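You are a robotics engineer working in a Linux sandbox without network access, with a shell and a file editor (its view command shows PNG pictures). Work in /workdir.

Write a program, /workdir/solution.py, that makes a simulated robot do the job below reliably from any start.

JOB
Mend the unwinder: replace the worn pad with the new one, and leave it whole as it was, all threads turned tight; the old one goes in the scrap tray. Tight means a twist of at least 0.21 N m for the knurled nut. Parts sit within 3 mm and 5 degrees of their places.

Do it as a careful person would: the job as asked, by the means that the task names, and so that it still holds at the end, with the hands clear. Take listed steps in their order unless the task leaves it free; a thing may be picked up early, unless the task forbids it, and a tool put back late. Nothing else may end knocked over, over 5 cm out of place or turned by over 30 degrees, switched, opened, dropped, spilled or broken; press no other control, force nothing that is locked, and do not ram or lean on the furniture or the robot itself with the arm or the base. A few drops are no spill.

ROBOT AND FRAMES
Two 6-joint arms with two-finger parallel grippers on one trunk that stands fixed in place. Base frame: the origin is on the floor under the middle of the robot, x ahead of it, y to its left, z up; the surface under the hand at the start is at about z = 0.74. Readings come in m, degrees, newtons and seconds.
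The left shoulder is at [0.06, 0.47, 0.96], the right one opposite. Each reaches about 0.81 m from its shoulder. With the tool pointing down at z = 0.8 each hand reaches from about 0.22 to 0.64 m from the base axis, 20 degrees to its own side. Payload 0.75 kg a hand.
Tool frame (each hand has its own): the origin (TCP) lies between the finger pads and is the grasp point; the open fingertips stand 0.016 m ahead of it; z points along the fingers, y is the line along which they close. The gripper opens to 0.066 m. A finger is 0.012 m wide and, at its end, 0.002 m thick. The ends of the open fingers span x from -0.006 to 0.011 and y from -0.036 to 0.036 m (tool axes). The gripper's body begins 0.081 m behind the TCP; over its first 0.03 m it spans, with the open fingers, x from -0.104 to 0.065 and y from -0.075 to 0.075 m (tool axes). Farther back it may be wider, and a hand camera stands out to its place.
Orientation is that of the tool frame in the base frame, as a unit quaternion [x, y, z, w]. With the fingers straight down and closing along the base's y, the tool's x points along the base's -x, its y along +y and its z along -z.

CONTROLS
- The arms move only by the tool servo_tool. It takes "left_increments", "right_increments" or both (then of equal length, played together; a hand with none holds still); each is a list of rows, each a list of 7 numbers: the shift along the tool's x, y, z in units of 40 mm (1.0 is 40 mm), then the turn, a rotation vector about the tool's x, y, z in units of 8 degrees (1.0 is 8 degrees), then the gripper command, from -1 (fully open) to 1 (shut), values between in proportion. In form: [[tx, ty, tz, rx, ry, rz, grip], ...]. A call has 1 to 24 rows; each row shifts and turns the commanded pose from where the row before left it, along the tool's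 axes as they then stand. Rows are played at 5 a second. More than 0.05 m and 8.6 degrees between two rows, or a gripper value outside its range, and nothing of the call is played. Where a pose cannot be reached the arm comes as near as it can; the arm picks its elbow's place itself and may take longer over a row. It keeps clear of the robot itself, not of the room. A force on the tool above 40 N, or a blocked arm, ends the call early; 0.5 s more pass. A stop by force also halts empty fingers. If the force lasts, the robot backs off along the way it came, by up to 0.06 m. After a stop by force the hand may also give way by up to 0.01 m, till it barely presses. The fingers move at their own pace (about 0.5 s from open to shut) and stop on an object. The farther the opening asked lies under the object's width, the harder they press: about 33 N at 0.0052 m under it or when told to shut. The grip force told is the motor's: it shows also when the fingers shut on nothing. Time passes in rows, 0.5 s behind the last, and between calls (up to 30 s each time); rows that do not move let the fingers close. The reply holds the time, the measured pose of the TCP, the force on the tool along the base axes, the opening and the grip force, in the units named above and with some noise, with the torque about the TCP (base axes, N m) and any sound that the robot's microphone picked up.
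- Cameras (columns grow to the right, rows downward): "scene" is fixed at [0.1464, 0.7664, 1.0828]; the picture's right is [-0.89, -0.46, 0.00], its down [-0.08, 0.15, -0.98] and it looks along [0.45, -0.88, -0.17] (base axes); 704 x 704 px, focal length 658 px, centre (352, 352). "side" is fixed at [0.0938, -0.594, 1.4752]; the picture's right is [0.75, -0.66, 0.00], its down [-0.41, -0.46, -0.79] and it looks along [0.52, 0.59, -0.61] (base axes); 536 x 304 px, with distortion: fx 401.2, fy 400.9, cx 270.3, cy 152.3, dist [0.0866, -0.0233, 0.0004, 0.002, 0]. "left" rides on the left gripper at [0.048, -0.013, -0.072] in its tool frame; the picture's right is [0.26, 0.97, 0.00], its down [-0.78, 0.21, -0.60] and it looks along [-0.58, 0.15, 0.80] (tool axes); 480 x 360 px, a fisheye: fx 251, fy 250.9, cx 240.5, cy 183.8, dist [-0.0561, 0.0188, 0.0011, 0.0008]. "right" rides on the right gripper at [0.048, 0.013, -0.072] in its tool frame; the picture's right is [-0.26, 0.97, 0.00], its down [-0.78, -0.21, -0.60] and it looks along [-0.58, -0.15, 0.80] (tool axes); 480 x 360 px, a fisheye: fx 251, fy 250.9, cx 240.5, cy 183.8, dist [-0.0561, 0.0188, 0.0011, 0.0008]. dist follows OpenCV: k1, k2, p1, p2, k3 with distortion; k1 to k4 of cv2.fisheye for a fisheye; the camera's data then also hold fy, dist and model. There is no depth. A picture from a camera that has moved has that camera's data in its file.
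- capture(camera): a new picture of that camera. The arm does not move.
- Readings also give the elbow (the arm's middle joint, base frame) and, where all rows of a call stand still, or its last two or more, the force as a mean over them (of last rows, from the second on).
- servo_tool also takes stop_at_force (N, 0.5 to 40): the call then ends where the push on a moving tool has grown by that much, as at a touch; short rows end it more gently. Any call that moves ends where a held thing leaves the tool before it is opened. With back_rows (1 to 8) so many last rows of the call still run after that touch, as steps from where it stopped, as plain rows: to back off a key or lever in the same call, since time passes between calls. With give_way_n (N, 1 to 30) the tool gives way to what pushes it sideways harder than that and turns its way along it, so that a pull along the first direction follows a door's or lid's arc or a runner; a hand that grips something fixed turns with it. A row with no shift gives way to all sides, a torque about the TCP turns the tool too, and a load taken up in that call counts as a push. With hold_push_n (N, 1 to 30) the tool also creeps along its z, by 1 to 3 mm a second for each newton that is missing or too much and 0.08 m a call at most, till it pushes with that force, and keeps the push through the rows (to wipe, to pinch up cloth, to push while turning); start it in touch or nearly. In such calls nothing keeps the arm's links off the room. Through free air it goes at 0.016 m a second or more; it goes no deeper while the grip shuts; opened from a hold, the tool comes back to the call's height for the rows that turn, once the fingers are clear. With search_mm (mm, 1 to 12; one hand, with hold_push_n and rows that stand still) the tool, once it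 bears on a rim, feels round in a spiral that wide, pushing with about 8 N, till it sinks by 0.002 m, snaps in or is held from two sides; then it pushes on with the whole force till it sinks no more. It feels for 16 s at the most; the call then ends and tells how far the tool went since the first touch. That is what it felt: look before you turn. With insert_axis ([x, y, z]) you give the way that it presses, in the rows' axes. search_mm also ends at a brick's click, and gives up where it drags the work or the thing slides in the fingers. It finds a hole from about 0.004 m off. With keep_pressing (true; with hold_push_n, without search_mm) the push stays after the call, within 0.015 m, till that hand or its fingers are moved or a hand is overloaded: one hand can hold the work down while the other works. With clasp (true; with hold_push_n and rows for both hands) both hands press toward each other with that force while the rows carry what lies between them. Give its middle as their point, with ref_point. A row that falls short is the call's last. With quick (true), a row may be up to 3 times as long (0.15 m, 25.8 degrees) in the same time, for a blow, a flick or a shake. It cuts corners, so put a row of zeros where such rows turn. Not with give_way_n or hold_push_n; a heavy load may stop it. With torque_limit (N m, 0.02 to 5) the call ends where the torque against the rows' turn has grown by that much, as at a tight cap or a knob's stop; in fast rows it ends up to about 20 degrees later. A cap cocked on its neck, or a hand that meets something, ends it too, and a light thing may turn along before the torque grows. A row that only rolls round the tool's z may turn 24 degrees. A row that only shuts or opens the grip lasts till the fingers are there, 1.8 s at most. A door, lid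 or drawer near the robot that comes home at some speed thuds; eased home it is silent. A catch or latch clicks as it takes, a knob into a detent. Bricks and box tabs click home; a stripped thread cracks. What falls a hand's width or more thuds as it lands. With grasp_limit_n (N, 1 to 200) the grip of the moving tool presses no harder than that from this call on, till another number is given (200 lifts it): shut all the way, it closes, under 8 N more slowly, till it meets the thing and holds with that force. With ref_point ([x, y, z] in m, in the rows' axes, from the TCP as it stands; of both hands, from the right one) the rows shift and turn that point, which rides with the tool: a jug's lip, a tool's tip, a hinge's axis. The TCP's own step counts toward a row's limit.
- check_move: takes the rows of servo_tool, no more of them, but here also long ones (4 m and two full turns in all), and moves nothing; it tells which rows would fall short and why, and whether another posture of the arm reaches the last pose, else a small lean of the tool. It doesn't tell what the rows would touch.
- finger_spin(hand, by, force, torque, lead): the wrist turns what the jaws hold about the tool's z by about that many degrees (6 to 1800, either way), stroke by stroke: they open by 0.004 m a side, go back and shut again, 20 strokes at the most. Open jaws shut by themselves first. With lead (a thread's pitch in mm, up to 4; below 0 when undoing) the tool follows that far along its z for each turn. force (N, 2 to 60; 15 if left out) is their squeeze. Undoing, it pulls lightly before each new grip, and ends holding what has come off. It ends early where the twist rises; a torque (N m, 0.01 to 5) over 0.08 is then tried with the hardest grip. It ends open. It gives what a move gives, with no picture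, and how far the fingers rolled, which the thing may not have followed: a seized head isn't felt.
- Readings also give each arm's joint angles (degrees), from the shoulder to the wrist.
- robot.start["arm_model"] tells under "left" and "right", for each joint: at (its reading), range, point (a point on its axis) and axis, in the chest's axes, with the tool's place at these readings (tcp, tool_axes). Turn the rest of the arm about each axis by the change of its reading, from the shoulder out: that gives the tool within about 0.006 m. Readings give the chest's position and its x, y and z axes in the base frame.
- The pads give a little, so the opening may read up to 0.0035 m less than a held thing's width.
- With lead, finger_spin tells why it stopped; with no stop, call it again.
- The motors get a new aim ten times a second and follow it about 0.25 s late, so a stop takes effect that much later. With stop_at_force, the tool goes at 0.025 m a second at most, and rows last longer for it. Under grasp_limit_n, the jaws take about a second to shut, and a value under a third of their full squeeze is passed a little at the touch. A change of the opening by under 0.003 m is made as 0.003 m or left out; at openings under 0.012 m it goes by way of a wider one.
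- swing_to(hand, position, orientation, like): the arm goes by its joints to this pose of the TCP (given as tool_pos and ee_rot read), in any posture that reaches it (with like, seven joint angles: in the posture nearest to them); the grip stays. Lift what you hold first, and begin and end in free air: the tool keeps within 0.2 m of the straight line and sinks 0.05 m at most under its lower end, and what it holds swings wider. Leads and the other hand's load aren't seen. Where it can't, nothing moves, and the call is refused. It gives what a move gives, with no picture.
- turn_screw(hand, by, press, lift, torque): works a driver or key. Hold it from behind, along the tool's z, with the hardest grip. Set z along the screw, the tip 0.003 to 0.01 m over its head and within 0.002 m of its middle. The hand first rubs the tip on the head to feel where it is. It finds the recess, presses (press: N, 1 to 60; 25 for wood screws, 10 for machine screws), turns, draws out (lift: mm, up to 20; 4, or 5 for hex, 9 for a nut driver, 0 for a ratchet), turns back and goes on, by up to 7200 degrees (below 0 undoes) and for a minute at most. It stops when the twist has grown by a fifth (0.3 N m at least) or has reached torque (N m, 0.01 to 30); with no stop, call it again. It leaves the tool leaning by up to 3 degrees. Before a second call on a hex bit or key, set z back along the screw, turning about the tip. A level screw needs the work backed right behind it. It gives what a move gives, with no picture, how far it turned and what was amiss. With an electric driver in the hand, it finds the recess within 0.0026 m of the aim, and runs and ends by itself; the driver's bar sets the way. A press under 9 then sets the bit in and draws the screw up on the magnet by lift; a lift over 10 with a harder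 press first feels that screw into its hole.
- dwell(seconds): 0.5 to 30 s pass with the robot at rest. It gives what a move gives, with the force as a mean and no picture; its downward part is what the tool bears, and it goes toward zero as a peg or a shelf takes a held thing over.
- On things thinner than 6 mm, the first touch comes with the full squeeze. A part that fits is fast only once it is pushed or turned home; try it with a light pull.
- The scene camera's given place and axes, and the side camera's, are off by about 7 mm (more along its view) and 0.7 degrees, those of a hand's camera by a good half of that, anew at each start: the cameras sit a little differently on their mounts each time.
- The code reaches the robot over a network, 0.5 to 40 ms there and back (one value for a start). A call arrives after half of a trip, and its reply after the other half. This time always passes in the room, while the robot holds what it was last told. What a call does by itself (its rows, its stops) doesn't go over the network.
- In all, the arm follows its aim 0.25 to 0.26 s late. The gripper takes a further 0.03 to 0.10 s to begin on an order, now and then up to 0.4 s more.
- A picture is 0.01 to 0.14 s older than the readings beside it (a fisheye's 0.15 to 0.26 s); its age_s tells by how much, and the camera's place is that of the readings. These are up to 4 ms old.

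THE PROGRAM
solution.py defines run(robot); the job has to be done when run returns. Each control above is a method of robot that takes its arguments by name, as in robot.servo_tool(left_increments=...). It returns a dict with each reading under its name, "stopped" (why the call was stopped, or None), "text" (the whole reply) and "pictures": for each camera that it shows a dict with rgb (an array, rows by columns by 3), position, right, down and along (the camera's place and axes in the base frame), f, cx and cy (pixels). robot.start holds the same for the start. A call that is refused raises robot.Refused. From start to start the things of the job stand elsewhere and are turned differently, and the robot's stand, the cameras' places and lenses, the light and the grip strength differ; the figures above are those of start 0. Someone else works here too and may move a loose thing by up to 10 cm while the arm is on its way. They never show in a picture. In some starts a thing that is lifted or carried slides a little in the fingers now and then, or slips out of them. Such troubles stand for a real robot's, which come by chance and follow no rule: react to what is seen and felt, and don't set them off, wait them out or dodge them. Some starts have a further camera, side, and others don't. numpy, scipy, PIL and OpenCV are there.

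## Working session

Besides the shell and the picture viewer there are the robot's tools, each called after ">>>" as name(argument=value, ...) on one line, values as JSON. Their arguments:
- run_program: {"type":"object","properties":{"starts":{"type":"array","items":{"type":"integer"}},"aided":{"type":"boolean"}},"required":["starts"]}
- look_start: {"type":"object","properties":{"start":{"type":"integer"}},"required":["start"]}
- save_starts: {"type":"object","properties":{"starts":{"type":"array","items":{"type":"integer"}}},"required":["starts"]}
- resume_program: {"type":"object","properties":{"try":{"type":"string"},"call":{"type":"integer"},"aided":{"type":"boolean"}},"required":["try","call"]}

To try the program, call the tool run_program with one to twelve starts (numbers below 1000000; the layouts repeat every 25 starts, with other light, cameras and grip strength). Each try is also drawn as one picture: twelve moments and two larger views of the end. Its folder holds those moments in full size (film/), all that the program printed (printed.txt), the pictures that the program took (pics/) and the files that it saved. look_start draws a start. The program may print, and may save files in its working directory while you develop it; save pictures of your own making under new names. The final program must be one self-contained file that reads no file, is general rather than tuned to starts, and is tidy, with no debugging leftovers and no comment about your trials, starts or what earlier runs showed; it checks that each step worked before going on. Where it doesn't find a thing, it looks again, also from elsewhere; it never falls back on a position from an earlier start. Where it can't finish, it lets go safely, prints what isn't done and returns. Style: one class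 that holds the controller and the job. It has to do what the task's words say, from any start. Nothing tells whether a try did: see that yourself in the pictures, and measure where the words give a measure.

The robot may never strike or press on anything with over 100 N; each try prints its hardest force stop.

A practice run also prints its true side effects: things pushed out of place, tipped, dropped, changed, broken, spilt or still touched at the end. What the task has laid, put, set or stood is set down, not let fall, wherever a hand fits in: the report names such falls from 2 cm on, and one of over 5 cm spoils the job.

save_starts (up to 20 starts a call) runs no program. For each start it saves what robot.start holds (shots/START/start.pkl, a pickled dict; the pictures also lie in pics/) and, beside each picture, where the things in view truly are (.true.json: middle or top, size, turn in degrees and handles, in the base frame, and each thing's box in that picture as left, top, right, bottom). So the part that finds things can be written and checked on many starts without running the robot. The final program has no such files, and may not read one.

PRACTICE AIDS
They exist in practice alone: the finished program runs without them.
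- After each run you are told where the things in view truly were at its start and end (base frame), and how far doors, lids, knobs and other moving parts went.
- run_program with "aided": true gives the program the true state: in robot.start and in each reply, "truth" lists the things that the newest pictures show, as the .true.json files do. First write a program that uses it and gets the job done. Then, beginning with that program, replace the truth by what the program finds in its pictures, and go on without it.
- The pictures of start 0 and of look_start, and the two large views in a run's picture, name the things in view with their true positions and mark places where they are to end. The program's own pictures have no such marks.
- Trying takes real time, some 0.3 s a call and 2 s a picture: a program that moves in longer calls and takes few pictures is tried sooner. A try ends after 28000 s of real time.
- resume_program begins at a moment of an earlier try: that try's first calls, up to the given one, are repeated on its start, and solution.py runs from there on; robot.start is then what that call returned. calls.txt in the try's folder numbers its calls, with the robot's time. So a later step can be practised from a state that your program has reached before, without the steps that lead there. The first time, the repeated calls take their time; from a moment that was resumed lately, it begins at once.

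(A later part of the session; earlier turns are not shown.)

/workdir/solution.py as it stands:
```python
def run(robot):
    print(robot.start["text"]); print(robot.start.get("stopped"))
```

```bash
cd /workdir; cat src/a_head.py src/d_parts.py src/f_robot.py
```

```text
"""Replace the worn pad of the seam tape unwinder.

The nut, cheek, reel and plate come off the spindle and are parked on the bench, the worn pad
goes to the scrap tray, and the stack is built up again on the new pad.  Each hand camera is
calibrated on its own fingertips and each arm on the unwinder's base; every part is located by
fitting its outline in the hand camera's picture.  Metres and radians, unless a name says else.
"""
from types import SimpleNamespace as Record

import cv2
import numpy as np
from scipy.ndimage import gaussian_filter1d
from scipy.optimize import least_squares
from scipy.signal import fftconvolve
from scipy.spatial.transform import Rotation

DEG = np.pi / 180
UP = np.array([0.0, 0.0, 1.0])
HANDS = ("left", "right")
BENCH = 0.74

# The robot.
JOINTS = [0, 1, 3, 4, 5, 6]                  # the readings that belong to real joints
DEAD_BAND = DEG * np.array([0.13, 0.85, 0.33, 0.22, 0.24, 0.22])   # half of each joint's friction band
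DROOP = DEG * np.array([0, 0.7, -0.3, 0, 0.3, 0])                  # the middle of that band
SAG = DEG * np.array([0, -0.5, 2.2, -10.0, -1.2, 0])               # give per metre of level lever
LEAST_ELBOW = 24 * DEG
OPEN = 0.066
# Outline edges of a finger (from, to, samples, outward), with y counted from its inner face.
FINGER_EDGES = (((0.00928, 0.00342, 0.013), (0.01353, 0.01264, -0.008), 16, (1, 0, 0)),
                ((0.0065, 0.0, 0.016), (0.0015, 0.0, 0.016), 5, (0, 0, 1)),
                ((-0.00256, 0.00036, 0.012), (-0.01951, 0.00514, -0.035), 24, (-1, 0, 0)))
FINGER_HULL = np.array([(0.009, 0, 0.016), (-0.0012, 0, 0.016), (0.009, 0.0025, 0.016),
                        (0.017, 0.021, -0.026), (0.017, 0.003, -0.026), (-0.0195, 0.005, -0.035),
                        (-0.027, 0.007, -0.056), (0.0, 0.03, -0.056)])
HAND_BODY = np.array([(x, y, -0.081) for x in np.linspace(-0.104, 0.065, 18) for y in np.linspace(-0.075, 0.075, 16)]
                     + [(x, y, -0.055) for x in np.linspace(0.03, 0.075, 5) for y in np.linspace(-0.035, 0.035, 8)])
PINCH = np.array([0.004, 0, 0.013])          # where the fingertips take a part
NUT_PINCH = np.array([0.0007, 0, 0.013])     # the same on the wrist's axis, for turning
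STROKE = 300 * DEG
TRAVEL_HEIGHT, LOOK_HEIGHT = 0.888, 0.868
ROBOT_FRONT = 0.17

# The unwinder: origin on the bench under the spindle, x toward the guide rollers.
BASE_X, BASE_Y, BASE_Z = (-0.0603, 0.1254), 0.0502, 0.0075
LABEL_X, LABEL_Y = (0.0149, 0.0864), -0.0338
ROLLERS, ROLLER_RADIUS, ROLLER_TOP = ((0.104, -0.0171), (0.104, 0.0171)), 0.0101, 0.0747
SPINDLE_TOP, THREAD_TOP, THREAD_PITCH = 0.105, 0.0925, 0.00125
TRAY_HALF, TRAY_FLOOR, TRAY_TOP = 0.055, 0.003, 0.022

# Hue, hue tolerance (degrees) and least saturation of each material, with the bench as grey.
COLOURS = {"teal": (150, 10, 0.07), "blue": (122, 10, 0.09), "brass": (-52, 6, 0.06),
           "cork": (-43, 7, 0.04), "orange": (-40, 6, 0.14), "red": (-25, 6, 0.14)}

# Each part: the height of its foot on the spindle, its cylinders (radius, foot, top), the rim of its hole,
# its material, the width that the fingers take, how far over its foot their tips end, and their force.
PARTS = {name: Record(seat=seat, body=body, hole=hole, colour=material, width=width, tips=tips, force=force)
         for name, seat, body, hole, material, width, tips, force in (
    ("worn pad", 0.032, [(0.026, 0, 0.010)], 0.0046, "grey", 0.052, 0.001, 22),
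    ("new pad", 0.032, [(0.026, 0, 0.010)], 0.0044, "cork", 0.052, 0.001, 22),
    ("plate", 0.042, [(0.045, 0, 0.004), (0.0125, 0.004, 0.024)], 0.0045, "grey", 0.025, 0.008, 200),
    ("reel", 0.046, [(0.028, 0, 0.022)], 0.0131, "orange", 0.056, 0.005, 22),
    ("cheek", 0.068, [(0.042, 0, 0.004), (0.012, 0.004, 0.017)], 0.0044, "blue", 0.024, 0.0058, 200),
    ("nut", 0.085, [(0.0143, 0, 0.015)], 0.0045, "brass", 0.030, 0.002, 200))}

# Where a hand looks at the unwinder from to calibrate: distance, side (degrees), height, lean (degrees).
VIEWPOINTS = ((0.13, 0, 0.98, 0), (0.05, 60, 0.90, 0), (0.05, -60, 0.90, 0), (0.14, 0, 0.87, 20), (0.03, 0, 0.89, 8))

# Where to try a part's hole over the spindle, one place after the other.
NUDGES = [radius * np.array([np.cos(angle), np.sin(angle), 0])
          for radius, count in ((0, 2), (0.0016, 6), (0.003, 8)) for angle in np.arange(count) * 2 * np.pi / count]


class Unfinished(Exception):
    """A step of the job that could not be done."""


class Lost(Exception):
    """A part has left the fingers."""


class Mender:
    """Moves the arms, looks, and does the job."""

    def __init__(self, robot):
        self.robot, self.state = robot, dict(robot.start)
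        self.arms = [make_arm(robot.start, hand) for hand in HANDS]
        self.stack = ["worn pad", "plate", "reel", "cheek", "nut"]
        self.lying, self.spoilt_spots = {}, []
        self.unwinder = self.spindle = self.tray = self.worker = None
        self.bench = np.stack([*np.meshgrid(np.arange(0.15, 0.8, 0.01), np.arange(-0.7, 0.7, 0.01), BENCH)], -1)[:, :, 0]
        self.bare = np.zeros(self.bench.shape[:2], bool)
        self.take_readings()

    # ------------------------------------------------------------ moving

    def take_readings(self):
        for arm in self.arms:
            arm.q, arm.opening = read_motors(self.state, arm), self.state[arm.hand + "_opening"]
            arm.p, arm.R, _ = true_forward(arm, arm.q)

    def call(self, control, **arguments):
        reply = getattr(self.robot, control)(**arguments)
        self.state.update(reply)
        self.take_readings()
        if any(arm.load and arm.opening < PARTS[arm.load.name].width - 0.007 for arm in self.arms):
            raise Lost
        return reply

    def play(self, arm, steps, **options):
        """Play steps (shift, turn) in the tool's axes; tells whether they ran to their end."""
        rows = [np.r_[step[:3] / 0.04, step[3:] / (8 * DEG), arm.grip].tolist() for step in steps]
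        lead, arm.lead = arm.lead, DROOP
        if any(self.call("servo_tool", **{arm.hand + "_increments": rows[k:k + 24]}, **options)["stopped"]
               for k in range(0, len(rows), 24)):
            return False
        arm.lead = lead
        return True

    def follow(self, arm, path, **options):
        """Run the motors through these angles, each led by as much as its friction holds it back."""
        aims, last = [arm.q + arm.lead], arm.q
        for q in path:
            lead = np.sign(q - last) * DEAD_BAND * (abs(q - last) > 0.02 * DEG)
            if last is arm.q and abs(lead - arm.lead).max() > 0.4 * DEG:
                aims.append(last + lead)
            aims.append(q + lead)
            last, arm.lead = q, lead
        steps = []
        for start, end in zip(aims, aims[1:]):
            shift, turn = relative(forward(arm, start - DROOP), forward(arm, end - DROOP))
            turn = rotvec(turn)
            count = int(max(np.linalg.norm(shift) / 0.048, np.linalg.norm(turn) / (8.4 * DEG))) + 1
            steps += [np.r_[shift @ rot(k * turn / count), turn] / count for k in range(count)]
        return self.play(arm, steps, **options)

    def glide(self, arm, p, R=None, step=0.025, **options):
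        """Go straight to a pose, at most `step` a row, easing into it."""
        turn = np.zeros(3) if R is None else rotvec(R @ arm.R.T)
        count = int(max(np.linalg.norm(p - arm.p) / step, np.linalg.norm(turn) / (7 * DEG))) + 1
        path = [arm.q]
        for share in np.r_[1:count, count - 0.25, count] / count:
            path.append(inverse(arm, arm.p + share * (p - arm.p), rot(share * turn) @ arm.R, path[-1]))
        return self.follow(arm, path[1:], **options)

    def settle(self, arm, p, R, tolerance=0.0006, step=0.025):
        """Go to a pose, then trim the place with single joints while friction holds the others."""
        goal = inverse(arm, p, R, arm.q)
        p, R, jacobian = true_forward(arm, goal)
        glides = 0
        for _ in range(12):
            if np.linalg.norm(p - arm.p) > 0.005 or np.linalg.norm(rotvec(R @ arm.R.T)) > 1.5 * DEG:
                glides += 1
                if glides > 4 or not self.glide(arm, p, R, step):
                    return False
                continue
            trimming = [0, 1, 4]
            change = np.linalg.lstsq(jacobian[:3, trimming], p - arm.p, rcond=0.05)[0]
            needed = abs(change) * np.linalg.norm(jacobian[:3, trimming], axis=0) > tolerance * np.array([1, 2, 1])
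            if not needed.any():
                return True
            q = arm.q.copy()
            q[trimming] += change * needed
            self.follow(arm, [q])
        return False

    def press(self, arm, q):
        """Aim for joint angles that something may keep the arm from, and note how far that winds it up."""
        if self.follow(arm, [q]):
            arm.lead = arm.lead + q - arm.q

    def ease_off(self, arm):
        self.follow(arm, [arm.q])

    def feel(self, arm, p, R):
        """Go straight to a place in short steps; tells whether nothing stopped the hand."""
        start, distance = arm.p, np.linalg.norm(p - arm.p)
        step = np.clip(0.02 * apart(start, arm.shoulder) ** 2, 0.0035, 0.006)
        way, lags = unit(p - start), []
        for gone in np.linspace(0, distance, max(2, round(distance / step)) + 1)[1:]:
            self.press(arm, inverse(arm, start + gone * way, R, arm.q))
            lags.append(gone - (arm.p - start) @ way)
            if lags[-1] - min(lags) > 0.8 * step:
                self.ease_off(arm)
                return False
        return True

    def rise(self, arm, height=TRAVEL_HEIGHT):
        if arm.p[2] < height - 0.006:
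            self.glide(arm, np.r_[arm.p[:2], height], step=0.01)

    def travel(self, arm, p, R):
        """Go over a place at a height that clears everything on the bench."""
        self.rise(arm)
        self.glide(arm, np.r_[p[:2], TRAVEL_HEIGHT], R)

    def roll(self, arm, angle, step=22 * DEG, **options):
        """Turn the wrist alone, counterclockwise as seen from above."""
        count = int(abs(angle) / step) + 1
        return self.play(arm, [np.r_[np.zeros(5), -angle / count]] * count, **options)

    def set_jaws(self, arm, opening, force=200):
        arm.grip = float(np.clip(1 - 2 * opening / OPEN, -1, 1))
        self.call("servo_tool", **{arm.hand + "_increments": [[0, 0, 0, 0, 0, 0, arm.grip]]}, grasp_limit_n=force)

    def rest(self, arm):
        side = np.sign(arm.shoulder[1])
        place = np.array([0.3, 0.37 * side, 1.0])
        if np.linalg.norm(arm.p - place) > 0.03:
            self.rise(arm, 0.92)
            self.glide(arm, place, hand_axes(-25 * DEG * side, 0), 0.035)

    def other(self, arm):
        return self.arms[arm is self.arms[0]]

    def nearest(self, p):
        return min(self.arms, key=lambda arm: apart(arm.shoulder, p))

    # ------------------------------------------------------------ looking

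    def look(self, arm):
        """A picture of the hand at rest, posed by the calibration and blind where the fingers are."""
        self.call("dwell", seconds=0.5)
        view = make_view(self.call("capture", camera=arm.hand)["pictures"][arm.hand])
        view.p, view.R = compose((arm.p, arm.R), arm.mount)
        for side in (-1, 1):
            blind_to(view, arm.p + finger_points(arm.opening, side) @ arm.R.T)
        return view

    def find_mount(self, arm, picture):
        """Where the camera sits on the hand, from the fingers in its picture."""
        view, fingers = make_view(picture), finger_outline(arm.opening)
        p, R = read_pose(self.state, arm.hand)
        fit = fit_outline(view, fingers, slide_outline(view, fingers, p, R, 36), R, 0.008, 0.4 * DEG,
                          (12, 9, 6, 4, 2.5, 2))
        arm.mount = arm.first_mount = relative((fit.p, fit.R), (view.p, view.R))
        arm.mount_weight = whitener(fit.information + np.diag([1e4] * 3 + [2e4] * 3), fit.R, 0.0003, 0.1 * DEG)
        return fit.share > 0.6

    def sight_unwinder(self, arm, view):
        """Fit the unwinder in the hand's newest picture, and calibrate with it if it fits well."""
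        outline = unwinder_outline(self.stack, untouched=True)
        p, R = self.unwinder
        guesses = [(slide_outline(view, outline, p, R, 40), R)]
        score, *spotted = spot_unwinder(view) if not arm.sightings else (0, None, None)
        guesses += [spotted] * int(score > 0.3)
        fit = max((fit_outline(view, outline, p, R, 0.03, 5 * DEG, (20, 14, 9, 6, 4, 3, 2)) for p, R in guesses),
                  key=lambda fit: fit.count)
        if fit.count < 70 or fit.share < 0.6:
            return False
        arm.sightings.append(Record(q=arm.q, seen=relative((view.p, view.R), (fit.p, fit.R)),
                                    weight=whitener(fit.information, fit.R, 0.0004, 0.1 * DEG)))
        self.calibrate()
        return True

    def calibrate(self):
        """Find the joints' offsets, the cameras' mounts and the unwinder's pose from all sightings."""
        def misses(x):
            self.unwinder = np.array([x[0], x[1], BENCH + x[3]]), rot(x[2] * UP)
            out = [x[3:4] / 0.001]
            for arm, (offsets, change) in zip(self.arms, x[4:].reshape(2, 2, 6)):
                arm.offsets = offsets.copy()
                arm.mount = relative((change[:3], rot(change[3:])), arm.first_mount)
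                out += [offsets / (2.5 * DEG), arm.mount_weight @ change]
                for sighting in arm.sightings:
                    camera = compose(true_forward(arm, sighting.q), arm.mount)
                    p, R = relative(self.unwinder, compose(camera, sighting.seen))
                    out.append(sighting.weight @ np.r_[p, rotvec(R)])
            return np.concatenate(out)

        x = np.r_[self.unwinder[0][:2], bearing(self.unwinder[1][:, 0]), 0,
                  np.concatenate([np.r_[arm.offsets, np.zeros(6)] for arm in self.arms])]
        x = least_squares(misses, x, x_scale=0.01, max_nfev=8).x
        misses(x)
        self.take_readings()

    def view_from(self, arm, target, distance, side, height, lean):
        """Bring the hand to face a target from that distance, or from as near as it reaches."""
        p = target - distance * level(bearing(target - arm.shoulder) + side)
        p -= max(0.0, self.behind(p) - 0.03) * level(bearing(self.unwinder[0]))
        reach = apart(p, arm.shoulder)
        p = arm.shoulder + (p - arm.shoulder) * np.clip(reach, 0.25, 0.55) / reach
        heading = bearing(target - p) if apart(target, p) > 0.06 else bearing(target - arm.shoulder) + side
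        self.rise(arm, LOOK_HEIGHT)
        self.glide(arm, np.r_[p[:2], height], hand_axes(heading, lean), 0.035)
```

```bash
cd /workdir; cat src/g_job.py; cat dev/harness.py dev/e10.py; cat build.py
```

```text
    def survey(self):
        """Find the unwinder, calibrate both arms on it, and find the new pad and the tray."""
        pictures = self.robot.start["pictures"]
        views = [make_view(picture) for picture in pictures.values()]
        for arm in self.arms:
            if not self.find_mount(arm, pictures[arm.hand]):
                self.rest(arm)
                self.find_mount(arm, self.call("capture", camera=arm.hand)["pictures"][arm.hand])
        self.find_unwinder(views)
        self.worker = self.nearest(self.unwinder[0])
        for arm in (self.other(self.worker), self.worker):
            self.rest(self.other(arm))
            for distance, side, height, lean in VIEWPOINTS:
                self.view_from(arm, self.unwinder[0], distance, side * DEG, height, lean * DEG)
                views.insert(0, self.look(arm))
                self.sight_unwinder(arm, views[0])
        if len(self.worker.sightings) < 3:
            raise Unfinished("the hand's camera does not make out the unwinder")
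        self.spindle = self.unwinder[0]
        self.lying["new pad"] = self.spindle * [1, 1, 0] + BENCH * UP
        if not any(self.spot(view, "new pad", 0.35, 0.004) for view in views):
            self.search("new pad")
        self.tray = next(filter(None, (spot_tray(view, self.spindle, 0.5) for view in views)), None)
        for view in views:
            self.note_bare_bench(view)

    def find_unwinder(self, views):
        best = max(map(spot_unwinder, views), key=lambda found: found[0])
        for arm in self.arms:
            for heading in (0, -40, 40):
                if best[0] < 0.3:
                    self.rest(self.other(arm))
                    self.glide(arm, np.array([0.33, 0.3 * arm.shoulder[1], 1.05]), hand_axes(heading * DEG, 0))
                    best = spot_unwinder(self.look(arm))
        if best[0] < 0.3:
            raise Unfinished("the unwinder was not found")
        self.unwinder = best[1:]

    def note_bare_bench(self, view):
        pixels = project(view, self.bench)
        plain = colour(view, "grey") * (1 - view.blind) * (abs(view.light - 1) < 0.35)
        self.bare |= (sample(plain, pixels) > 0.7) & (unit(view.p - self.bench)[..., 2] > 0.4)

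    def spot(self, view, name, span, rise=0.0006):
        """Look for a part on the bench, within this span of where it was last seen."""
        fit = spot_part(view, name, np.r_[self.lying[name][:2], BENCH], span, rise=rise)
        if fit:
            self.lying[name] = fit.p
        return bool(fit)

    def tour(self, near):
        """Pictures of the bench round a place, from ever farther off and with either hand."""
        first = self.nearest(near)
        for arm in (first, self.other(first)):
            self.rest(self.other(arm))
            for offset in [0 * UP] + [0.16 * level(angle * DEG) for angle in range(0, 360, 60)]:
                target = near + offset
                if target[0] > 0.2:
                    self.view_from(arm, target, 0.04, 0, 0.93, 0)
                    yield self.look(arm)

    def search(self, name):
        if not any(self.spot(view, name, 0.35) for view in self.tour(self.lying[name])):
            raise Unfinished(f"the {name} was not found")

    def sight_spindle(self):
        """Measure the spindle's place anew, from just over it."""
        view = self.look(self.worker)
        fit = fit_outline(view, unwinder_outline(self.stack), *self.unwinder, 0.003, 0.3 * DEG)
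        if fit.count > 50 and fit.share > 0.7:
            self.spindle = fit.p
        return view

    # ------------------------------------------------------------ finding room

    def behind(self, p):
        """How far a place lies behind the unwinder, where the leaflet stands."""
        return (p - self.unwinder[0]) @ level(bearing(self.unwinder[0]))

    def blocks(self, besides):
        """What stands on the bench besides this part, as upright cylinders: x, y, radius, height."""
        own = [(x, y, 0.014, BASE_Z) for x in np.linspace(-0.05, 0.115, 12) for y in np.linspace(-0.039, 0.039, 6)]
        own += [(x, y, ROLLER_RADIUS, ROLLER_TOP) for x, y in ROLLERS] + [(0, 0, 0.02, 0.032), (0, 0, 0.005, SPINDLE_TOP)]
        p, R = self.unwinder
        blocks = [(*(p + R @ [x, y, 0])[:2], radius, height) for x, y, radius, height in own]
        feet = {name: self.seat(name) for name in self.stack} | self.lying
        blocks += [(*foot[:2], radius, foot[2] - BENCH + top)
                   for name, foot in feet.items() if name != besides for radius, _, top in PARTS[name].body]
        if self.tray:
            blocks.append((*self.tray.p[:2], 1.4 * TRAY_HALF, TRAY_TOP))
        return np.array(blocks)

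    def free_spot(self, arm, name, shared):
        """A bare place on the bench for a part. Those that both hands reach are kept for passing parts on."""
        blocks = np.vstack([self.blocks(name)] + [(*spot[:2], 0.03, 0.02) for spot in self.spoilt_spots])
        reach, other = (np.linalg.norm((self.bench - a.shoulder)[..., :2], axis=2) for a in (arm, self.other(arm)))
        room = np.linalg.norm(self.bench[..., None, :2] - blocks[:, :2], axis=3) - blocks[:, 2] - blocks[:, 3] / 2
        bare = 0.01 * cv2.distanceTransform(self.bare.astype(np.uint8), cv2.DIST_L2, 3)
        radius = PARTS[name].body[0][0]
        faults = [20 * (radius + 0.02 - room.min(2)), radius + 0.04 - room.min(2), 3 * (radius + 0.03 - bare),
                  10 * (reach - 0.55), 2 * (0.39 - reach), 10 * (0.27 - self.bench[..., 0]), 10 * self.behind(self.bench),
                  10 * (other - 0.57) if shared else 0.3 * (0.64 - other)]
        cost = np.maximum(faults, 0).sum(0) + 0.02 * np.linalg.norm(self.bench - self.spindle, axis=2)
        return self.bench.reshape(-1, 3)[cost.argmin()]

    def plan_grasp(self, arm, name, foot):
        """The heading and lean that let a hand take a part from the bench most easily."""
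        blocks, straight, options = self.blocks(name), bearing(foot - arm.shoulder), []
        for offset in range(-90, 91, 15):
            for lean in (12, 4, 22):
                grasp = straight + offset * DEG, lean * DEG
                p, R = grasp_pose(name, foot, *grasp)
                gap = min(clearance(p + height * UP, R, jaw_width(name), blocks) for height in (0, 0.015))
                options.append((abs(offset) + 2 * abs(lean - 12) + 2e4 * max(0, 0.004 - gap)
                                + 4e3 * max(0, 0.014 - gap), grasp))
        for _, grasp in sorted(options):
            p, R = grasp_pose(name, foot, *grasp)
            q = inverse(arm, p, R, inverse(arm, p + 0.1 * UP, hand_axes(straight, 0), arm.q))
            if q[2] > LEAST_ELBOW + 5 * DEG and q[4] > 13 * DEG and abs(q[3]) < 45 * DEG:
                return grasp
        return None

    # ------------------------------------------------------------ taking and leaving parts

    def seat(self, name):
        """Where the foot of a part comes to rest on the spindle; the nut rests on the thread."""
        return self.spindle + (THREAD_TOP if name == "nut" else PARTS[name].seat) * UP

    def close_on(self, arm, name, foot, heading, lean):
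        """Lower the open hand round a part and grip it; tells whether the fingers hold it."""
        p, R = grasp_pose(name, foot, heading, lean)
        over = p + (PARTS[name].body[-1][2] - PARTS[name].tips + 0.005) * UP
        self.settle(arm, over, R, 0.001, 0.01)
        if self.feel(arm, p + 0.001 * UP, R) or arm.p[2] < p[2] + 0.003:
            self.settle(arm, p, R, 0.0008)
            self.set_jaws(arm, 0, PARTS[name].force)
            if -0.005 < arm.opening - PARTS[name].width < 0.002:
                arm.load = Record(name=name, lean=lean, pose=relative((arm.p, arm.R), (foot, np.eye(3))))
                return True
        self.let_go(arm, name)
        return False

    def let_go(self, arm, name):
        arm.load = None
        self.set_jaws(arm, jaw_width(name))
        self.glide(arm, arm.p + 0.035 * UP, step=0.008)

    def pull_off(self, name):
        """Take the topmost part off the spindle."""
        arm, grasp = self.worker, (bearing(self.spindle - self.worker.shoulder), 12 * DEG)
        p, R = grasp_pose(name, self.seat(name), *grasp)
        self.set_jaws(arm, jaw_width(name))
        self.travel(arm, p, R)
        self.settle(arm, np.r_[p[:2], max(LOOK_HEIGHT, p[2] + 0.025)], R, 0.002)
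        self.sight_spindle()
        if self.close_on(arm, name, self.seat(name), *grasp):
            self.stack.remove(name)
            self.rise(arm)

    def pick_up(self, arm, name):
        """Take a part from the bench, if it still lies where it was last seen."""
        foot = self.lying[name]
        grasp = self.plan_grasp(arm, name, foot)
        if not grasp:
            raise Unfinished(f"the {name} is out of reach")
        p, R = grasp_pose(name, foot, *grasp)
        self.set_jaws(arm, jaw_width(name))
        self.travel(arm, p, R)
        view = self.look(arm)
        if not (self.spot(view, name, 0.02) or self.spot(view, name, 0.15)):
            return self.search(name)
        if apart(self.lying[name], foot) > 0.008:
            return None
        self.glide(arm, grasp_pose(name, self.lying[name], *grasp)[0] + 0.045 * UP, R, 0.015)
        if self.spot(self.look(arm), name, 0.008) and self.close_on(arm, name, self.lying[name], *grasp):
            del self.lying[name]
            self.rise(arm)

    def check_load(self, arm):
        """Measure how a part sits in the fingers; tells whether it still sits about as it was taken."""
        load, view = arm.load, self.look(arm)
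        p, R = compose((arm.p, arm.R), load.pose)
        fit = fit_part(view, load.name, p, R, 0.002, 1.5 * DEG)
        if not fit:
            return False
        load.pose = relative((arm.p, arm.R), (fit.p, fit.R))
        return np.linalg.norm(fit.p - p) < 0.003 and fit.R[:, 2] @ R[:, 2] > np.cos(3 * DEG)

    def holding(self, arm, foot):
        """The hand's pose that holds its part upright with the foot at this place."""
        R = hand_axes(bearing(foot - arm.shoulder), arm.load.lean)
        R = rot(np.cross(R @ arm.load.pose[1][:, 2], UP)) @ R
        return foot - R @ arm.load.pose[0], R

    def set_down(self, arm, p, R):
        """Lower a part till it bears, at about this pose of the hand, and let go of it there."""
        self.glide(arm, p + 0.03 * UP, R, 0.015)
        self.settle(arm, p + 0.016 * UP, R, 0.002, 0.008)
        self.feel(arm, p - 0.012 * UP, R)
        if arm.p[2] > p[2] + 0.004:
            self.feel(arm, p - 0.012 * UP, R)
        if arm.p[2] > p[2] + 0.004:
            self.rise(arm)
            return False
        self.let_go(arm, arm.load.name)
        return True

    def park(self, arm, shared=False):
        name = arm.load.name
        spot = self.free_spot(arm, name, shared)
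        self.travel(arm, *self.holding(arm, spot))
        self.check_load(arm)
        if not self.set_down(arm, *self.holding(arm, spot)):
            self.spoilt_spots.append(spot)
            return False
        self.lying[name] = spot
        if not self.spot(self.look(arm), name, 0.02):
            self.search(name)
        return True

    def find_entry(self, arm, p, R):
        """Line a part up over what it slides on, at this pose, and lower it; tells whether it went on."""
        self.settle(arm, p + 0.003 * UP, R, 0.0006, 0.008)
        q = arm.q.copy()
        for _ in range(4):
            q[1] += 0.003 / apart(arm.p, arm.shoulder)
            self.press(arm, q)
            if arm.p[2] < p[2] - 0.0025:
                return True
        self.ease_off(arm)
        return False

    def slip_on(self, arm):
        """Put the part in the hand on the spindle and take it down to its seat."""
        name = arm.load.name
        hub = self.seat("plate") + PARTS["plate"].body[1][2] * UP
        entry = hub if name == "reel" else self.spindle + SPINDLE_TOP * UP
        self.travel(arm, *self.holding(arm, entry))
        for nudge in NUDGES:
            self.settle(arm, *self.holding(arm, self.spindle + (SPINDLE_TOP + 0.008) * UP), 0.0015, 0.008)
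            if not self.check_load(arm):
                break
            if self.find_entry(arm, *self.holding(arm, entry + nudge)):
                p, R = self.holding(arm, self.seat(name) + nudge)
                for _ in range(3):
                    self.feel(arm, p - 0.007 * UP, R)
                    if arm.p[2] < p[2] + 0.002:
                        self.ease_off(arm)
                        self.let_go(arm, name)
                        self.stack.append(name)
                        return self.is_seated(name)
                break
        self.rise(arm)
        self.park(arm)
        return False

    def height_on_spindle(self, name, near):
        """The height of a part's foot over the bench, if a picture shows it level on the spindle near that height."""
        view, top = self.look(self.worker), PARTS[name].body[0][2]
        fit = fit_part(view, name, self.spindle + near * UP, np.eye(3), 0.004, 1.5 * DEG, SPINDLE_TOP - near)
        if not fit or fit.R[2, 2] < np.cos(4 * DEG):
            return None
        ray = fit.p + top * UP - view.p
        p = view.p + ray * ((self.spindle - view.p)[:2] @ ray[:2]) / (ray[:2] @ ray[:2]) - top * UP
        return p[2] - self.spindle[2] if np.linalg.norm(p - fit.p) < 0.006 else None

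    def is_seated(self, name):
        seat = self.seat(name)[2] - self.spindle[2]
        return abs((self.height_on_spindle(name, seat) or 0) - seat) < 0.0025

    def find_tray(self, arm):
        """Look at the tray from near by, and search for it if it is not there."""
        if self.tray:
            self.view_from(arm, self.tray.p, 0.1, 0, 0.9, 12 * DEG)
            near, self.tray = self.tray.p, spot_tray(self.look(arm), self.tray.p, 0.16)
        if not self.tray:
            self.tray = next(filter(None, (spot_tray(view, self.spindle, 0.5) for view in self.tour(self.spindle))), None)
        if not self.tray:
            raise Unfinished("the scrap tray was not found")

    def scrap(self, arm):
        """Lay the part in the hand in the tray. At full stretch the hand leans, and the part meets the floor edge first."""
        name = arm.load.name
        self.find_tray(arm)
        self.check_load(arm)
        foot = self.tray.p + TRAY_FLOOR * UP
        p, R = self.holding(arm, foot)
        for _ in range(4):
            R = true_forward(arm, inverse(arm, p, R, arm.q))[1]
            tilt = np.hypot(*(R @ arm.load.pose[1])[:2, 2])
            p = foot + PARTS[name].body[0][0] * tilt * UP - R @ arm.load.pose[0]
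        self.travel(arm, p, R)
        if not self.set_down(arm, p, R):
            return False
        self.lying[name] = foot
        return True

    def move(self, name, arm, put):
        """Bring a part to where `put` leaves it, by way of the other hand if this one does not reach it."""
        for _ in range(12):
            taker = next((hand for hand in self.arms if hand.load), None)
            try:
                if taker is arm and put(arm):
                    return
                if taker and taker is not arm:
                    self.park(taker, shared=True)
                elif not taker and name in self.stack:
                    self.rest(self.other(self.worker))
                    self.pull_off(name)
                elif not taker:
                    hand = arm if apart(self.lying[name], arm.shoulder) < 0.635 else self.nearest(self.lying[name])
                    self.rest(self.other(hand))
                    self.pick_up(hand, name)
            except Lost:
                self.recover(name)
        raise Unfinished(f"the {name} could not be brought to its place")

    def recover(self, name):
        """Find a part again that has slipped out of the fingers."""
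        arm = next(hand for hand in self.arms if hand.load)
        self.lying[name] = np.r_[arm.p[:2], BENCH]
        self.let_go(arm, name)
        self.rise(arm)
        if apart(arm.p, self.spindle) < 0.03 and self.is_seated(name):
            del self.lying[name]
            self.stack.append(name)
        elif not self.spot(self.look(arm), name, 0.15):
            self.search(name)

    # ------------------------------------------------------------ the nut

    def grip_nut(self, height, turn, force):
        """Roll the open hand to that turn, measure the nut's height near this one and grip it; gives that height."""
        arm = self.worker
        R = hand_axes(bearing(self.spindle - arm.shoulder) + turn, 0)
        self.set_jaws(arm, 0.044)
        self.roll(arm, inverse(arm, arm.p, R, np.r_[arm.q[:5], turn])[5] - arm.q[5])
        measured = self.height_on_spindle("nut", height)
        height = np.clip(measured or height, PARTS["nut"].seat, THREAD_TOP)
        self.settle(arm, self.spindle + (height + 0.005) * UP - R @ NUT_PINCH, R, 0.0008, 0.008)
        self.set_jaws(arm, 0, force)
        return height

# ======================================================== development harness
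import pickle, time, base64, sys
np.set_printoptions(precision=2, suppress=True, linewidth=220)
LOG = open("log.txt", "w")
DEV = Record(n=0, view=None, k=0, m=None)
def log(*a): print(DEV.n, *a, file=LOG, flush=True)
_fit_outline = fit_outline
def fit_outline(view, outline, p, R, *a, **k):
    fit = _fit_outline(view, outline, p, R, *a, **k)
    if not hasattr(view, "canvas"):
        view.canvas = cv2.resize(np.clip(view.image[..., ::-1] * 150 * (1 - 0.3 * view.blind[..., None]), 0, 255).astype(np.uint8), None, fx=2, fy=2, interpolation=cv2.INTER_CUBIC)
        view.name = "v%03d_%d.jpg" % (DEV.n, DEV.k); DEV.k += 1
    _, px, nr, ins = trace(view, outline, fit.p, fit.R)
    if len(px):
        off, found = find_edges(view, px, nr, ins, 2)
        for u, o, f in zip(px, off, found):
            cv2.circle(view.canvas, tuple(np.round((u + .5) * 2 - .5).astype(int)), 1, (0, 255, 0) if f and abs(o) < 1 else (0, 0, 255), -1)
    cv2.imwrite(view.name, view.canvas)
    log("  fit", view.name, sys._getframe(1).f_code.co_name, "n", fit.count, "share %.2f" % fit.share, "p", fit.p * 1e3, "moved", (fit.p - p) * 1e3, rotvec(fit.R @ R.T) / DEG)
    return fit
class Dev(Mender):
    def __init__(self, robot):
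        super().__init__(robot); self.views = []; DEV.m = self
        if RESUME:
            self.__dict__.update(pickle.loads(base64.b64decode(RESUME))); DEV.n = self.n; self.take_readings()
    def checkpoint(self, name):
        d = {k: v for k, v in self.__dict__.items() if k not in ("robot", "state", "views")}; d["n"] = DEV.n
        d["state"] = {k: v for k, v in self.state.items() if k != "pictures"}
        pickle.dump(d, open("cp%03d.pkl" % DEV.n, "wb")); log("CHECKPOINT", name)
    def call(self, control, **k):
        DEV.n += 1; DEV.k = 0
        try: r = super().call(control, **k)
        except Lost:
            log("LOST", self.state["stopped"], "|", " / ".join(l for l in self.state["text"].split("\n") if "joint" not in l and "chest" not in l)); raise
        if control not in ("servo_tool", "capture", "dwell") or r["stopped"] or "sound" in r["text"] or "hear" in r["text"]:
            log(control, {a: b for a, b in k.items() if "incr" not in a}, "stopped", r["stopped"], "|", " / ".join(l for l in r["text"].split("\n") if not l.startswith(("left_", "right_", "chest"))))
        return r
    def show(self, arm, tag=""):
        s, h = self.state, arm.hand
        log(tag, h, "p", arm.p * 1e3, "z", arm.R[:, 2] / DEG, "q", arm.q / DEG, "F", s[h + "_force"], "T", s[h + "_ft_torque"], "op", s[h + "_opening"], s[h + "_grip_force"])
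    def glide(self, arm, p, R=None, *a, **k):
        R0 = arm.R if R is None else R; q0 = arm.q; goal = inverse(arm, p, R0, arm.q)
        r = super().glide(arm, p, R, *a, **k)
        log("glide", arm.hand[0], p * 1e3, "err", (arm.p - p) * 1e3, rotvec(arm.R @ R0.T) / DEG, "dq", (goal - q0) / DEG, "qerr", (arm.q - goal) / DEG, "F", self.state[arm.hand + "_force"])
        return r
    def settle(self, arm, p, R, *a, **k):
        n = DEV.n; r = super().settle(arm, p, R, *a, **k)
        log("settle", r, "calls", DEV.n - n, "err", (arm.p - p) * 1e3, rotvec(arm.R @ R.T) / DEG); return r
    def press(self, arm, q):
        before = arm.p; super().press(arm, q); g = true_forward(arm, q)[0]
        log("  press", "p", arm.p * 1e3, "moved", (arm.p - before) * 1e3, "lag", (arm.p - g) * 1e3, "F", self.state[arm.hand + "_force"])
    def feel(self, arm, p, R):
        r = super().feel(arm, p, R); log("feel", r, "to", p * 1e3, "short", (arm.p - p) * 1e3); return r
    def set_jaws(self, arm, *a, **k):
        super().set_jaws(arm, *a, **k); self.show(arm, "jaws")
    def look(self, arm):
        v = super().look(arm); self.note_view(arm, v); return v
    def note_view(self, arm, v):
        self.views.append(dict(n=DEV.n, hand=arm.hand, p=v.p, R=v.R, tool=(arm.p, arm.R), opening=arm.opening, unwinder=self.unwinder, truth=self.state.get("truth"), stack=list(self.stack)))
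        pickle.dump(self.views, open("views.pkl", "wb"))
        if self.state.get("truth"): log("  truth", "; ".join("%s %s t%s y%s" % (t["name"], t.get("centre", t.get("top")), t.get("tilt"), t.get("yaw")) for t in self.state["truth"] if t["name"] not in ("leaflet", "scrap tray")))
    def calibrate(self):
        t = time.process_time(); r = None; super().calibrate()
        log("  calib", "unw", self.unwinder[0] * 1e3, "%.1f" % (bearing(self.unwinder[1][:, 0]) / DEG), *[(a.offsets / DEG, a.mount[0] * 1e3) for a in self.arms], "cost %.1f" % (r ** 2).sum() if r is not None else "", "t %.1f" % (time.process_time() - t))
        return r
def _traced(name):
    f = getattr(Mender, name)
    def g(self, *a, **k):
        log(">>", name, *[getattr(x, "hand", getattr(x, "__name__", x * 1e3 if isinstance(x, np.ndarray) and x.ndim == 1 else x if isinstance(x, (str, float, bool)) else "")) for x in a], "t=%.0f" % self.state["clock"])
        r = f(self, *a, **k); log("<<", name, r * 1e3 if isinstance(r, np.ndarray) else r)
        if name in ("move", "survey", "unscrew", "screw_on"): self.checkpoint(name + " " + str(a[:1]))
        return r
    setattr(Dev, name, g)
for _n in "survey search find_tray scrap move recover pull_off pick_up park slip_on check_load close_on is_seated plan_grasp free_spot find_entry height_on_spindle set_down grip_nut unscrew screw_on tighten".split():
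    if hasattr(Mender, _n): _traced(_n)
def run(robot):
    m=Dev(robot); w=m.worker
    for i in range(7):
        m.move('nut',w,m.slip_on)
    h=THREAD_TOP
    for i in range(9):
        h=m.grip_nut(h,STROKE/2,200 if i==0 else 15)
        m.press(w,inverse(w,w.p-0.002*UP,w.R,w.q)); m.show(w,'pressed')
        r=m.roll(w,-STROKE,torque_limit=0.15); m.show(w,'turned %s'%r); m.checkpoint('stroke')
        if not r: break
        m.ease_off(w); h-=0.001
import sys,base64,glob
src=''.join(open('src/'+f).read() for f in 'a_head.py d_parts.py b_geom.py c_vision.py e_outline.py f_robot.py g_job.py'.split() if glob.glob('src/'+f))
if len(sys.argv)>1:
    res=base64.b64encode(open(sys.argv[2],'rb').read()).decode() if len(sys.argv)>2 else ''
    src+='\nRESUME=%r\n'%res+open('dev/harness.py').read()+open(sys.argv[1]).read()
open('solution.py','w').write(src); compile(src,'s','exec')
```

```bash
cd /workdir; cat src/b_geom.py src/c_vision.py
```

```text
# ---------------------------------------------------------------- geometry

def rot(vector):
    return cv2.Rodrigues(np.asarray(vector, float))[0]


def rotvec(matrix):
    return Rotation.from_matrix(matrix).as_rotvec()


def unit(v):
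    return v / (np.linalg.norm(v, axis=-1, keepdims=True) + 1e-12)


def level(angle):
    return np.array([np.cos(angle), np.sin(angle), 0.0])


def bearing(v):
    return np.arctan2(v[1], v[0])


def apart(a, b):
    """Distance of two places, seen from above."""
    return np.hypot(a[0] - b[0], a[1] - b[1])


def hand_axes(heading, lean):
    """Fingers down, the camera looking along the heading, the fingertips leaning that way."""
    return rot(heading * UP) @ rot([0, -lean, 0]) @ np.diag([-1.0, 1.0, -1.0])


def circle(radius, height, count, centre=(0, 0)):
    """Points of a level circle and their outward directions."""
    angle = np.arange(count) * 2 * np.pi / count
    outward = np.c_[np.cos(angle), np.sin(angle), 0 * angle]
    return outward * radius + [centre[0], centre[1], height], outward


def hidden(points, eye, cylinders):
    """Which points lie behind one of the upright cylinders (x, y, radius, foot, top)."""
    mask = np.zeros(len(points), bool)
    for x, y, radius, foot, top in cylinders:
        for z in np.linspace(foot, top, 2 + int((top - foot) / 0.004)):
            crossing = points + (eye - points) * ((z - points[:, 2]) / (eye[2] - points[:, 2]))[:, None]
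            mask |= (z > points[:, 2] + 1e-4) & (np.hypot(crossing[:, 0] - x, crossing[:, 1] - y) < radius)
    return mask


def finger_points(opening, side):
    return (FINGER_HULL + [0, opening / 2, 0]) * [1, side, 1]


def jaw_width(name):
    return min(OPEN, PARTS[name].width + 0.026)


def grasp_pose(name, foot, heading, lean):
    """The hand's pose for taking an upright part whose foot is at this place."""
    R = hand_axes(heading, lean)
    return foot + (PARTS[name].tips + 0.003 * np.cos(lean) + 0.005 * np.sin(lean)) * UP - R @ PINCH, R


def clearance(p, R, opening, blocks):
    """How far a hand stays from upright cylinders (x, y, radius, height) and from the robot's stand."""
    fingers = np.vstack([finger_points(opening, side) for side in (-1, 1)])
    points = p + np.vstack([(fingers + fingers[:, None]).reshape(-1, 3) / 2, HAND_BODY]) @ R.T
    beside = np.linalg.norm(points[:, None, :2] - blocks[:, :2], axis=2) - blocks[:, 2]
    return min(np.maximum(beside, points[:, 2:] - BENCH - blocks[:, 3]).min(), points[:, 0].min() - ROBOT_FRONT + 0.03)


def make_arm(start, hand):
    model, chest = start["arm_model"][hand], np.array(start["chest position"])
    pivots = np.array(model["point"])[JOINTS] + chest
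    return Record(hand=hand, axes=unit(np.array(model["axis"])[JOINTS]), pivots=pivots, shoulder=pivots[1],
                  home=DEG * np.array(model["at"])[JOINTS], tcp=np.array(model["tcp"]) + chest,
                  tool=Rotation.from_matrix(np.transpose(model["tool_axes"])).as_matrix(),
                  offsets=np.zeros(6), lead=np.zeros(6), grip=-1.0, sightings=[], load=None)


def forward(arm, q):
    """Place, axes and Jacobian of the TCP at the joint angles q."""
    turn, shift, axes, pivots = np.eye(3), np.zeros(3), [], []
    for axis, pivot, angle in zip(arm.axes, arm.pivots, q - arm.home):
        axes.append(turn @ axis)
        pivots.append(turn @ pivot + shift)
        turn = turn @ rot(axis * angle)
        shift = pivots[-1] - turn @ pivot
    p, axes = turn @ arm.tcp + shift, np.array(axes)
    return p, turn @ arm.tool, np.vstack([np.cross(axes, p - np.array(pivots)).T, axes.T])


def true_forward(arm, q):
    """The same for where the links truly stand when the motors read q."""
    return forward(arm, q + arm.offsets + SAG * forward(arm, q)[2][2])


def inverse(arm, p, R, q):
    """The motor angles near q for a pose. Where the elbow would get too straight, the hand leans."""
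    weight = np.array([1, 1, 1, 0.02, 0.02, 0.02])
    for _ in range(60):
        here, axes, jacobian = true_forward(arm, q)
        error, jacobian = weight * np.r_[p - here, rotvec(R @ axes.T)], jacobian * weight[:, None]
        if q[2] <= LEAST_ELBOW and (np.linalg.pinv(jacobian) @ error)[2] < 0:
            jacobian[:, 2] = 0
        step = np.linalg.solve(jacobian.T @ jacobian + 1e-8 * np.eye(6), jacobian.T @ error)
        q = q + step * min(1.0, 0.2 / (abs(step).max() + 1e-12))
        q[2] = max(q[2], LEAST_ELBOW)
        if abs(step).max() < 2e-5:
            break
    return q


def read_pose(state, hand):
    return np.array(state[hand + "_tool_pos"]), Rotation.from_quat(state[hand + "_ee_rot"]).as_matrix()


def read_motors(state, arm):
    """The joint readings, sharpened with the more finely read pose of the tool."""
    q = DEG * np.array(state[arm.hand + "_joint angles"])[JOINTS]
    (p, R), (here, axes, jacobian) = read_pose(state, arm.hand), forward(arm, q)
    weighted = jacobian.T * [100, 100, 100, 1, 1, 1]
    return q + np.linalg.solve(weighted @ jacobian + np.eye(6), weighted @ np.r_[p - here, rotvec(R @ axes.T)])


def compose(outer, inner):
    return outer[0] + outer[1] @ inner[0], outer[1] @ inner[1]


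def relative(frame, pose):
    """A pose as seen from a frame."""
    return (pose[0] - frame[0]) @ frame[1], frame[1].T @ pose[1]


# ---------------------------------------------------------------- pictures

def make_view(picture):
    """A picture with its lens and pose, balanced so that the grey bench is 1 in each channel."""
    rgb = picture["rgb"].astype(np.float32)
    top = rgb.max(2)
    grey = (top - rgb.min(2) < 0.25 * top) & (rgb.mean(2) > 70) & (top < 250)
    image = rgb / (np.median(rgb[grey], axis=0) if grey.any() else np.float32(128))
    smooth = cv2.GaussianBlur(image, (0, 0), 0.8) + 0.01
    red, blue = smooth[..., 0] / smooth.sum(2) - 1 / 3, smooth[..., 2] / smooth.sum(2) - 1 / 3
    axes = np.array([picture["right"], picture["down"], picture["along"]]).T
    rows, columns = np.indices(top.shape)
    unlit = np.hypot(columns - picture["cx"], rows - picture["cy"]) > 1.02 * picture["f"]
    return Record(image=image, hue=np.degrees(np.arctan2(blue, red)), saturation=np.hypot(red, blue),
                  light=smooth.mean(2), maps={}, blind=unlit.astype(np.float32),
                  glare=cv2.GaussianBlur((top > 245).astype(np.float32), (0, 0), 0.8),
                  p=np.array(picture["position"], float), R=Rotation.from_matrix(axes).as_matrix(),
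                  focal=np.array([picture["f"], picture.get("fy", picture["f"])]),
                  centre=np.array([picture["cx"], picture["cy"]]),
                  dist=np.array(picture.get("dist", [0] * 4)), fisheye=picture.get("model") == "fisheye")


def colour(view, name):
    """How much each pixel looks like that material, from 0 to 1."""
    if name not in view.maps:
        neutral = np.clip((0.09 - view.saturation) / 0.03, 0, 1)
        if name == "dark":
            score = np.clip((0.5 - view.light) / 0.15, 0, 1) * neutral
        elif name == "grey":
            score = neutral
        else:
            hue, tolerance, saturation = COLOURS[name]
            score = (np.clip(1.5 - abs(view.hue - hue) / (tolerance * (1 + 3 * view.glare)), 0, 1)
                     * np.clip(2 * view.saturation / (saturation * (1 - 0.7 * view.glare)) - 1, 0, 1)
                     * np.clip(view.light / 0.06 - 1, 0, 1))
        view.maps[name] = score.astype(np.float32)
    return view.maps[name]


def lens_gain(view, x):
    k = view.dist if view.fisheye else np.r_[view.dist[:2], 0, 0]
    return 1 + x ** 2 * (k[0] + x ** 2 * (k[1] + x ** 2 * (k[2] + x ** 2 * k[3])))


def project(view, points):
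    local = (np.asarray(points) - view.p) @ view.R
    angle = np.arctan2(np.hypot(local[..., 0], local[..., 1]), local[..., 2])
    x = np.minimum(angle, 1.5) if view.fisheye else np.tan(np.minimum(angle, 1.0))
    return unit(local[..., :2]) * (x * lens_gain(view, x))[..., None] * view.focal + view.centre


def rays(view, pixels):
    xy = (np.asarray(pixels, float) - view.centre) / view.focal
    x = radius = np.linalg.norm(xy, axis=-1, keepdims=True)
    for _ in range(8):
        x = radius / lens_gain(view, x)
    angle = x if view.fisheye else np.arctan(x)
    return np.concatenate([unit(xy) * np.sin(angle), np.cos(angle)], axis=-1) @ view.R.T


def at_height(view, pixels, z):
    """The points at height z that these pixels show (far away for rays that never get there)."""
    ray = rays(view, pixels)
    return view.p + ray * (z - view.p[2]) / np.minimum(ray[..., 2:], -1e-3)


def sample(image, pixels, outside=0.0):
    flat = np.asarray(pixels, np.float32).reshape(-1, np.shape(pixels)[-2], 2)
    values = cv2.remap(image, flat, None, cv2.INTER_LINEAR, borderValue=outside)
    return values.reshape(np.shape(pixels)[:-1] + image.shape[2:])


def blobs(mask, least_area):
    """The pixels of each connected patch, the largest first."""
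    count, labels, stats, _ = cv2.connectedComponentsWithStats(mask.astype(np.uint8))
    order = sorted(range(1, count), key=lambda k: -stats[k, 4])
    return [np.argwhere(labels == k)[:, ::-1] for k in order[:12] if stats[k, 4] >= least_area]


def stroke(points, outward, inside, keep=slice(None), along=None):
    """A piece of an outline, and the material that lies inside of it (None for any edge)."""
    along = np.cross(UP, outward) if along is None else along
    outward, along = (np.broadcast_to(np.asarray(v, float), points.shape) for v in (outward, along))
    return points[keep], outward[keep], along[keep], np.full(len(points), inside, object)[keep]


def trace(view, outline, p, R):
    """The part of an outline that should show: its points, pixels, normals and materials."""
    points, outward, along, inside = (np.concatenate(c) for c in zip(*outline((view.p - p) @ R)))
    pixels = project(view, p + points @ R.T)
    tangent = unit(project(view, p + (points + 1e-4 * along) @ R.T) - pixels)
    normals = np.c_[tangent[:, 1], -tangent[:, 0]]
    normals *= np.sign(((project(view, p + (points + 1e-4 * outward) @ R.T) - pixels) * normals).sum(1))[:, None]
    shows = sample(view.blind, pixels, 1.0) < 0.5
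    return points[shows], pixels[shows], normals[shows], inside[shows]


def find_edges(view, pixels, normals, inside, reach):
    """For each point, how far along its normal the best fitting edge lies, and if there is one."""
    steps = np.arange(-reach - 3, reach + 3.01, 0.5)
    line = pixels[:, None] + steps[:, None] * normals[:, None]
    beside = (normals[:, ::-1] * [-1, 1])[:, None]
    profile = sum(sample(view.image, line + k * beside) for k in (-1, 0, 1)) / 3
    slope = 2 * np.linalg.norm(gaussian_filter1d(profile, 1.6, axis=1, order=1), axis=2)
    peak = (slope >= np.roll(slope, 1, 1)) & (slope > np.roll(slope, -1, 1))
    score = peak * np.minimum(slope / 0.08, 1) * (1 + np.minimum(slope, 0.3))
    for name in set(inside) - {None}:
        rows = inside == name
        match = sample(colour(view, name), line[rows])
        score[rows] *= np.roll(match, 5, 1) * (1 - (0 if name == "grey" else 0.8) * np.roll(match, -6, 1))
    score *= np.exp(-0.5 * (steps / reach) ** 2) * (abs(steps) <= reach) * (sample(view.blind, line, 1.0) < 0.5)
    rows, best = np.arange(len(pixels)), score.argmax(1).clip(1, len(steps) - 2)
    before, top, after = (slope[rows, best + k] for k in (-1, 0, 1))
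    fraction = np.clip(0.5 * (before - after) / np.minimum(before - 2 * top + after, -1e-9), -1, 1)
    return steps[best] + 0.5 * fraction, score[rows, best] > 0.15


def fit_outline(view, outline, p, R, shift, turn, reaches=(9, 6, 4, 2.5, 2)):
    """Refine a pose, known to within `shift` and `turn`, till the outline lies on the picture's edges.

    A seventh unknown is how far blur has moved all edges outward.  The result tells how many
    points, and what share of the outline, found their edge.
    """
    prior, moved = np.diag(1 / np.r_[np.ones(3) * shift, np.ones(3) * turn, 0.2] ** 2), np.zeros(7)
    fit = Record(p=p, R=R, count=0, share=0.0, information=np.zeros((6, 6)))
    for reach in reaches:
        points, pixels, normals, inside = trace(view, outline, fit.p, fit.R)
        if len(points) < 8:
            break
        offset, found = find_edges(view, pixels, normals, inside, reach)
        edges = pixels + offset[:, None] * normals

        def misses(x):
            return ((project(view, p + x[:3] + points @ (rot(x[3:6]) @ R).T) - edges) * normals).sum(1) + x[6]

        scale = max(0.5, reach / 4)
        for _ in range(4):
            miss = misses(moved)
            jacobian = np.array([misses(moved + d) - miss for d in np.eye(7) * 1e-5]).T / 1e-5
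            weighted = jacobian.T * found / (scale ** 2 + miss ** 2) / 2
            normal = weighted @ jacobian
            moved -= np.linalg.solve(normal + prior, weighted @ miss + prior @ moved)
        good = found & (abs(misses(moved)) < 1.0)
        fit = Record(p=p + moved[:3], R=rot(moved[3:6]) @ R, count=good.sum(), share=good.mean(),
                     information=normal[:6, :6] - np.outer(normal[6, :6], normal[6, :6]) / (normal + prior)[6, 6])
    return fit


def slide_outline(view, outline, p, R, span):
    """Shift a pose across the line of sight, by up to `span` pixels, to where its colours fit best."""
    _, pixels, normals, inside = trace(view, outline, p, R)
    steps = np.arange(-span, span + 1, 2)
    shifts = np.stack(np.meshgrid(steps, steps), -1).reshape(-1, 1, 2)
    score = np.zeros(len(shifts))
    for name in set(inside) - {None, "grey"}:
        at, gap, match = pixels[inside == name] + shifts, 4 * normals[inside == name], colour(view, name)
        score += (sample(match, at - gap) * (1 - sample(match, at + gap))).sum(1)
    score *= 1 - 0.1 * (shifts ** 2).sum((1, 2)) / span ** 2
    if not score.any():
        return p
    return view.p + rays(view, project(view, p) + shifts[score.argmax(), 0]) * np.linalg.norm(p - view.p)


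def finger_outline(opening):
    strokes = []
    for side in (-1, 1):
        for start, end, count, outward in FINGER_EDGES:
            points = (np.linspace(start, end, count) + [0, opening / 2, 0]) * [1, side, 1]
            strokes.append(stroke(points, outward, "dark", along=unit(points[-1] - points[0])))
    return lambda eye: strokes


def blind_to(view, points, margin=3):
    """Leave out of a picture whatever lies within the hull of these points."""
    hull = cv2.convexHull(np.round(project(view, points)).astype(np.int32))
    cv2.fillConvexPoly(view.blind, hull, 1.0)
    cv2.polylines(view.blind, [hull], True, 1.0, 2 * margin)


def whitener(information, R, shift, turn):
    """The matrix that weighs a fitted pose's error in its own axes R, given this much further noise."""
    axes = np.kron(np.eye(2), R)
    covariance = axes.T @ np.linalg.inv(information + np.eye(6)) @ axes
    return np.linalg.inv(np.linalg.cholesky(covariance + np.diag([shift ** 2] * 3 + [turn ** 2] * 3)))


def from_above(view, centre, span, z, pitch):
    """A square grid at height z, the pixels that show it, and where these can be trusted."""
    steps = np.arange(-span, span, pitch)
    grid = np.stack([*np.meshgrid(centre[0] + steps, centre[1] + steps), np.full((len(steps),) * 2, z)], -1)
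    pixels = project(view, grid)
    seen = (sample(view.blind, pixels, 1.0) < 0.1) & (unit(view.p - grid)[..., 2] > 0.3)
    return grid, pixels, cv2.erode(seen.astype(np.uint8), np.ones((5, 5))) > 0


def peaks(score, least, count):
    """The indices of the highest local maxima."""
    score = score.astype(np.float32)
    found = np.argwhere((score >= cv2.dilate(score, np.ones((9, 9)))) & (score > least))
    return sorted(map(tuple, found), key=lambda index: -score[index])[:count]
```

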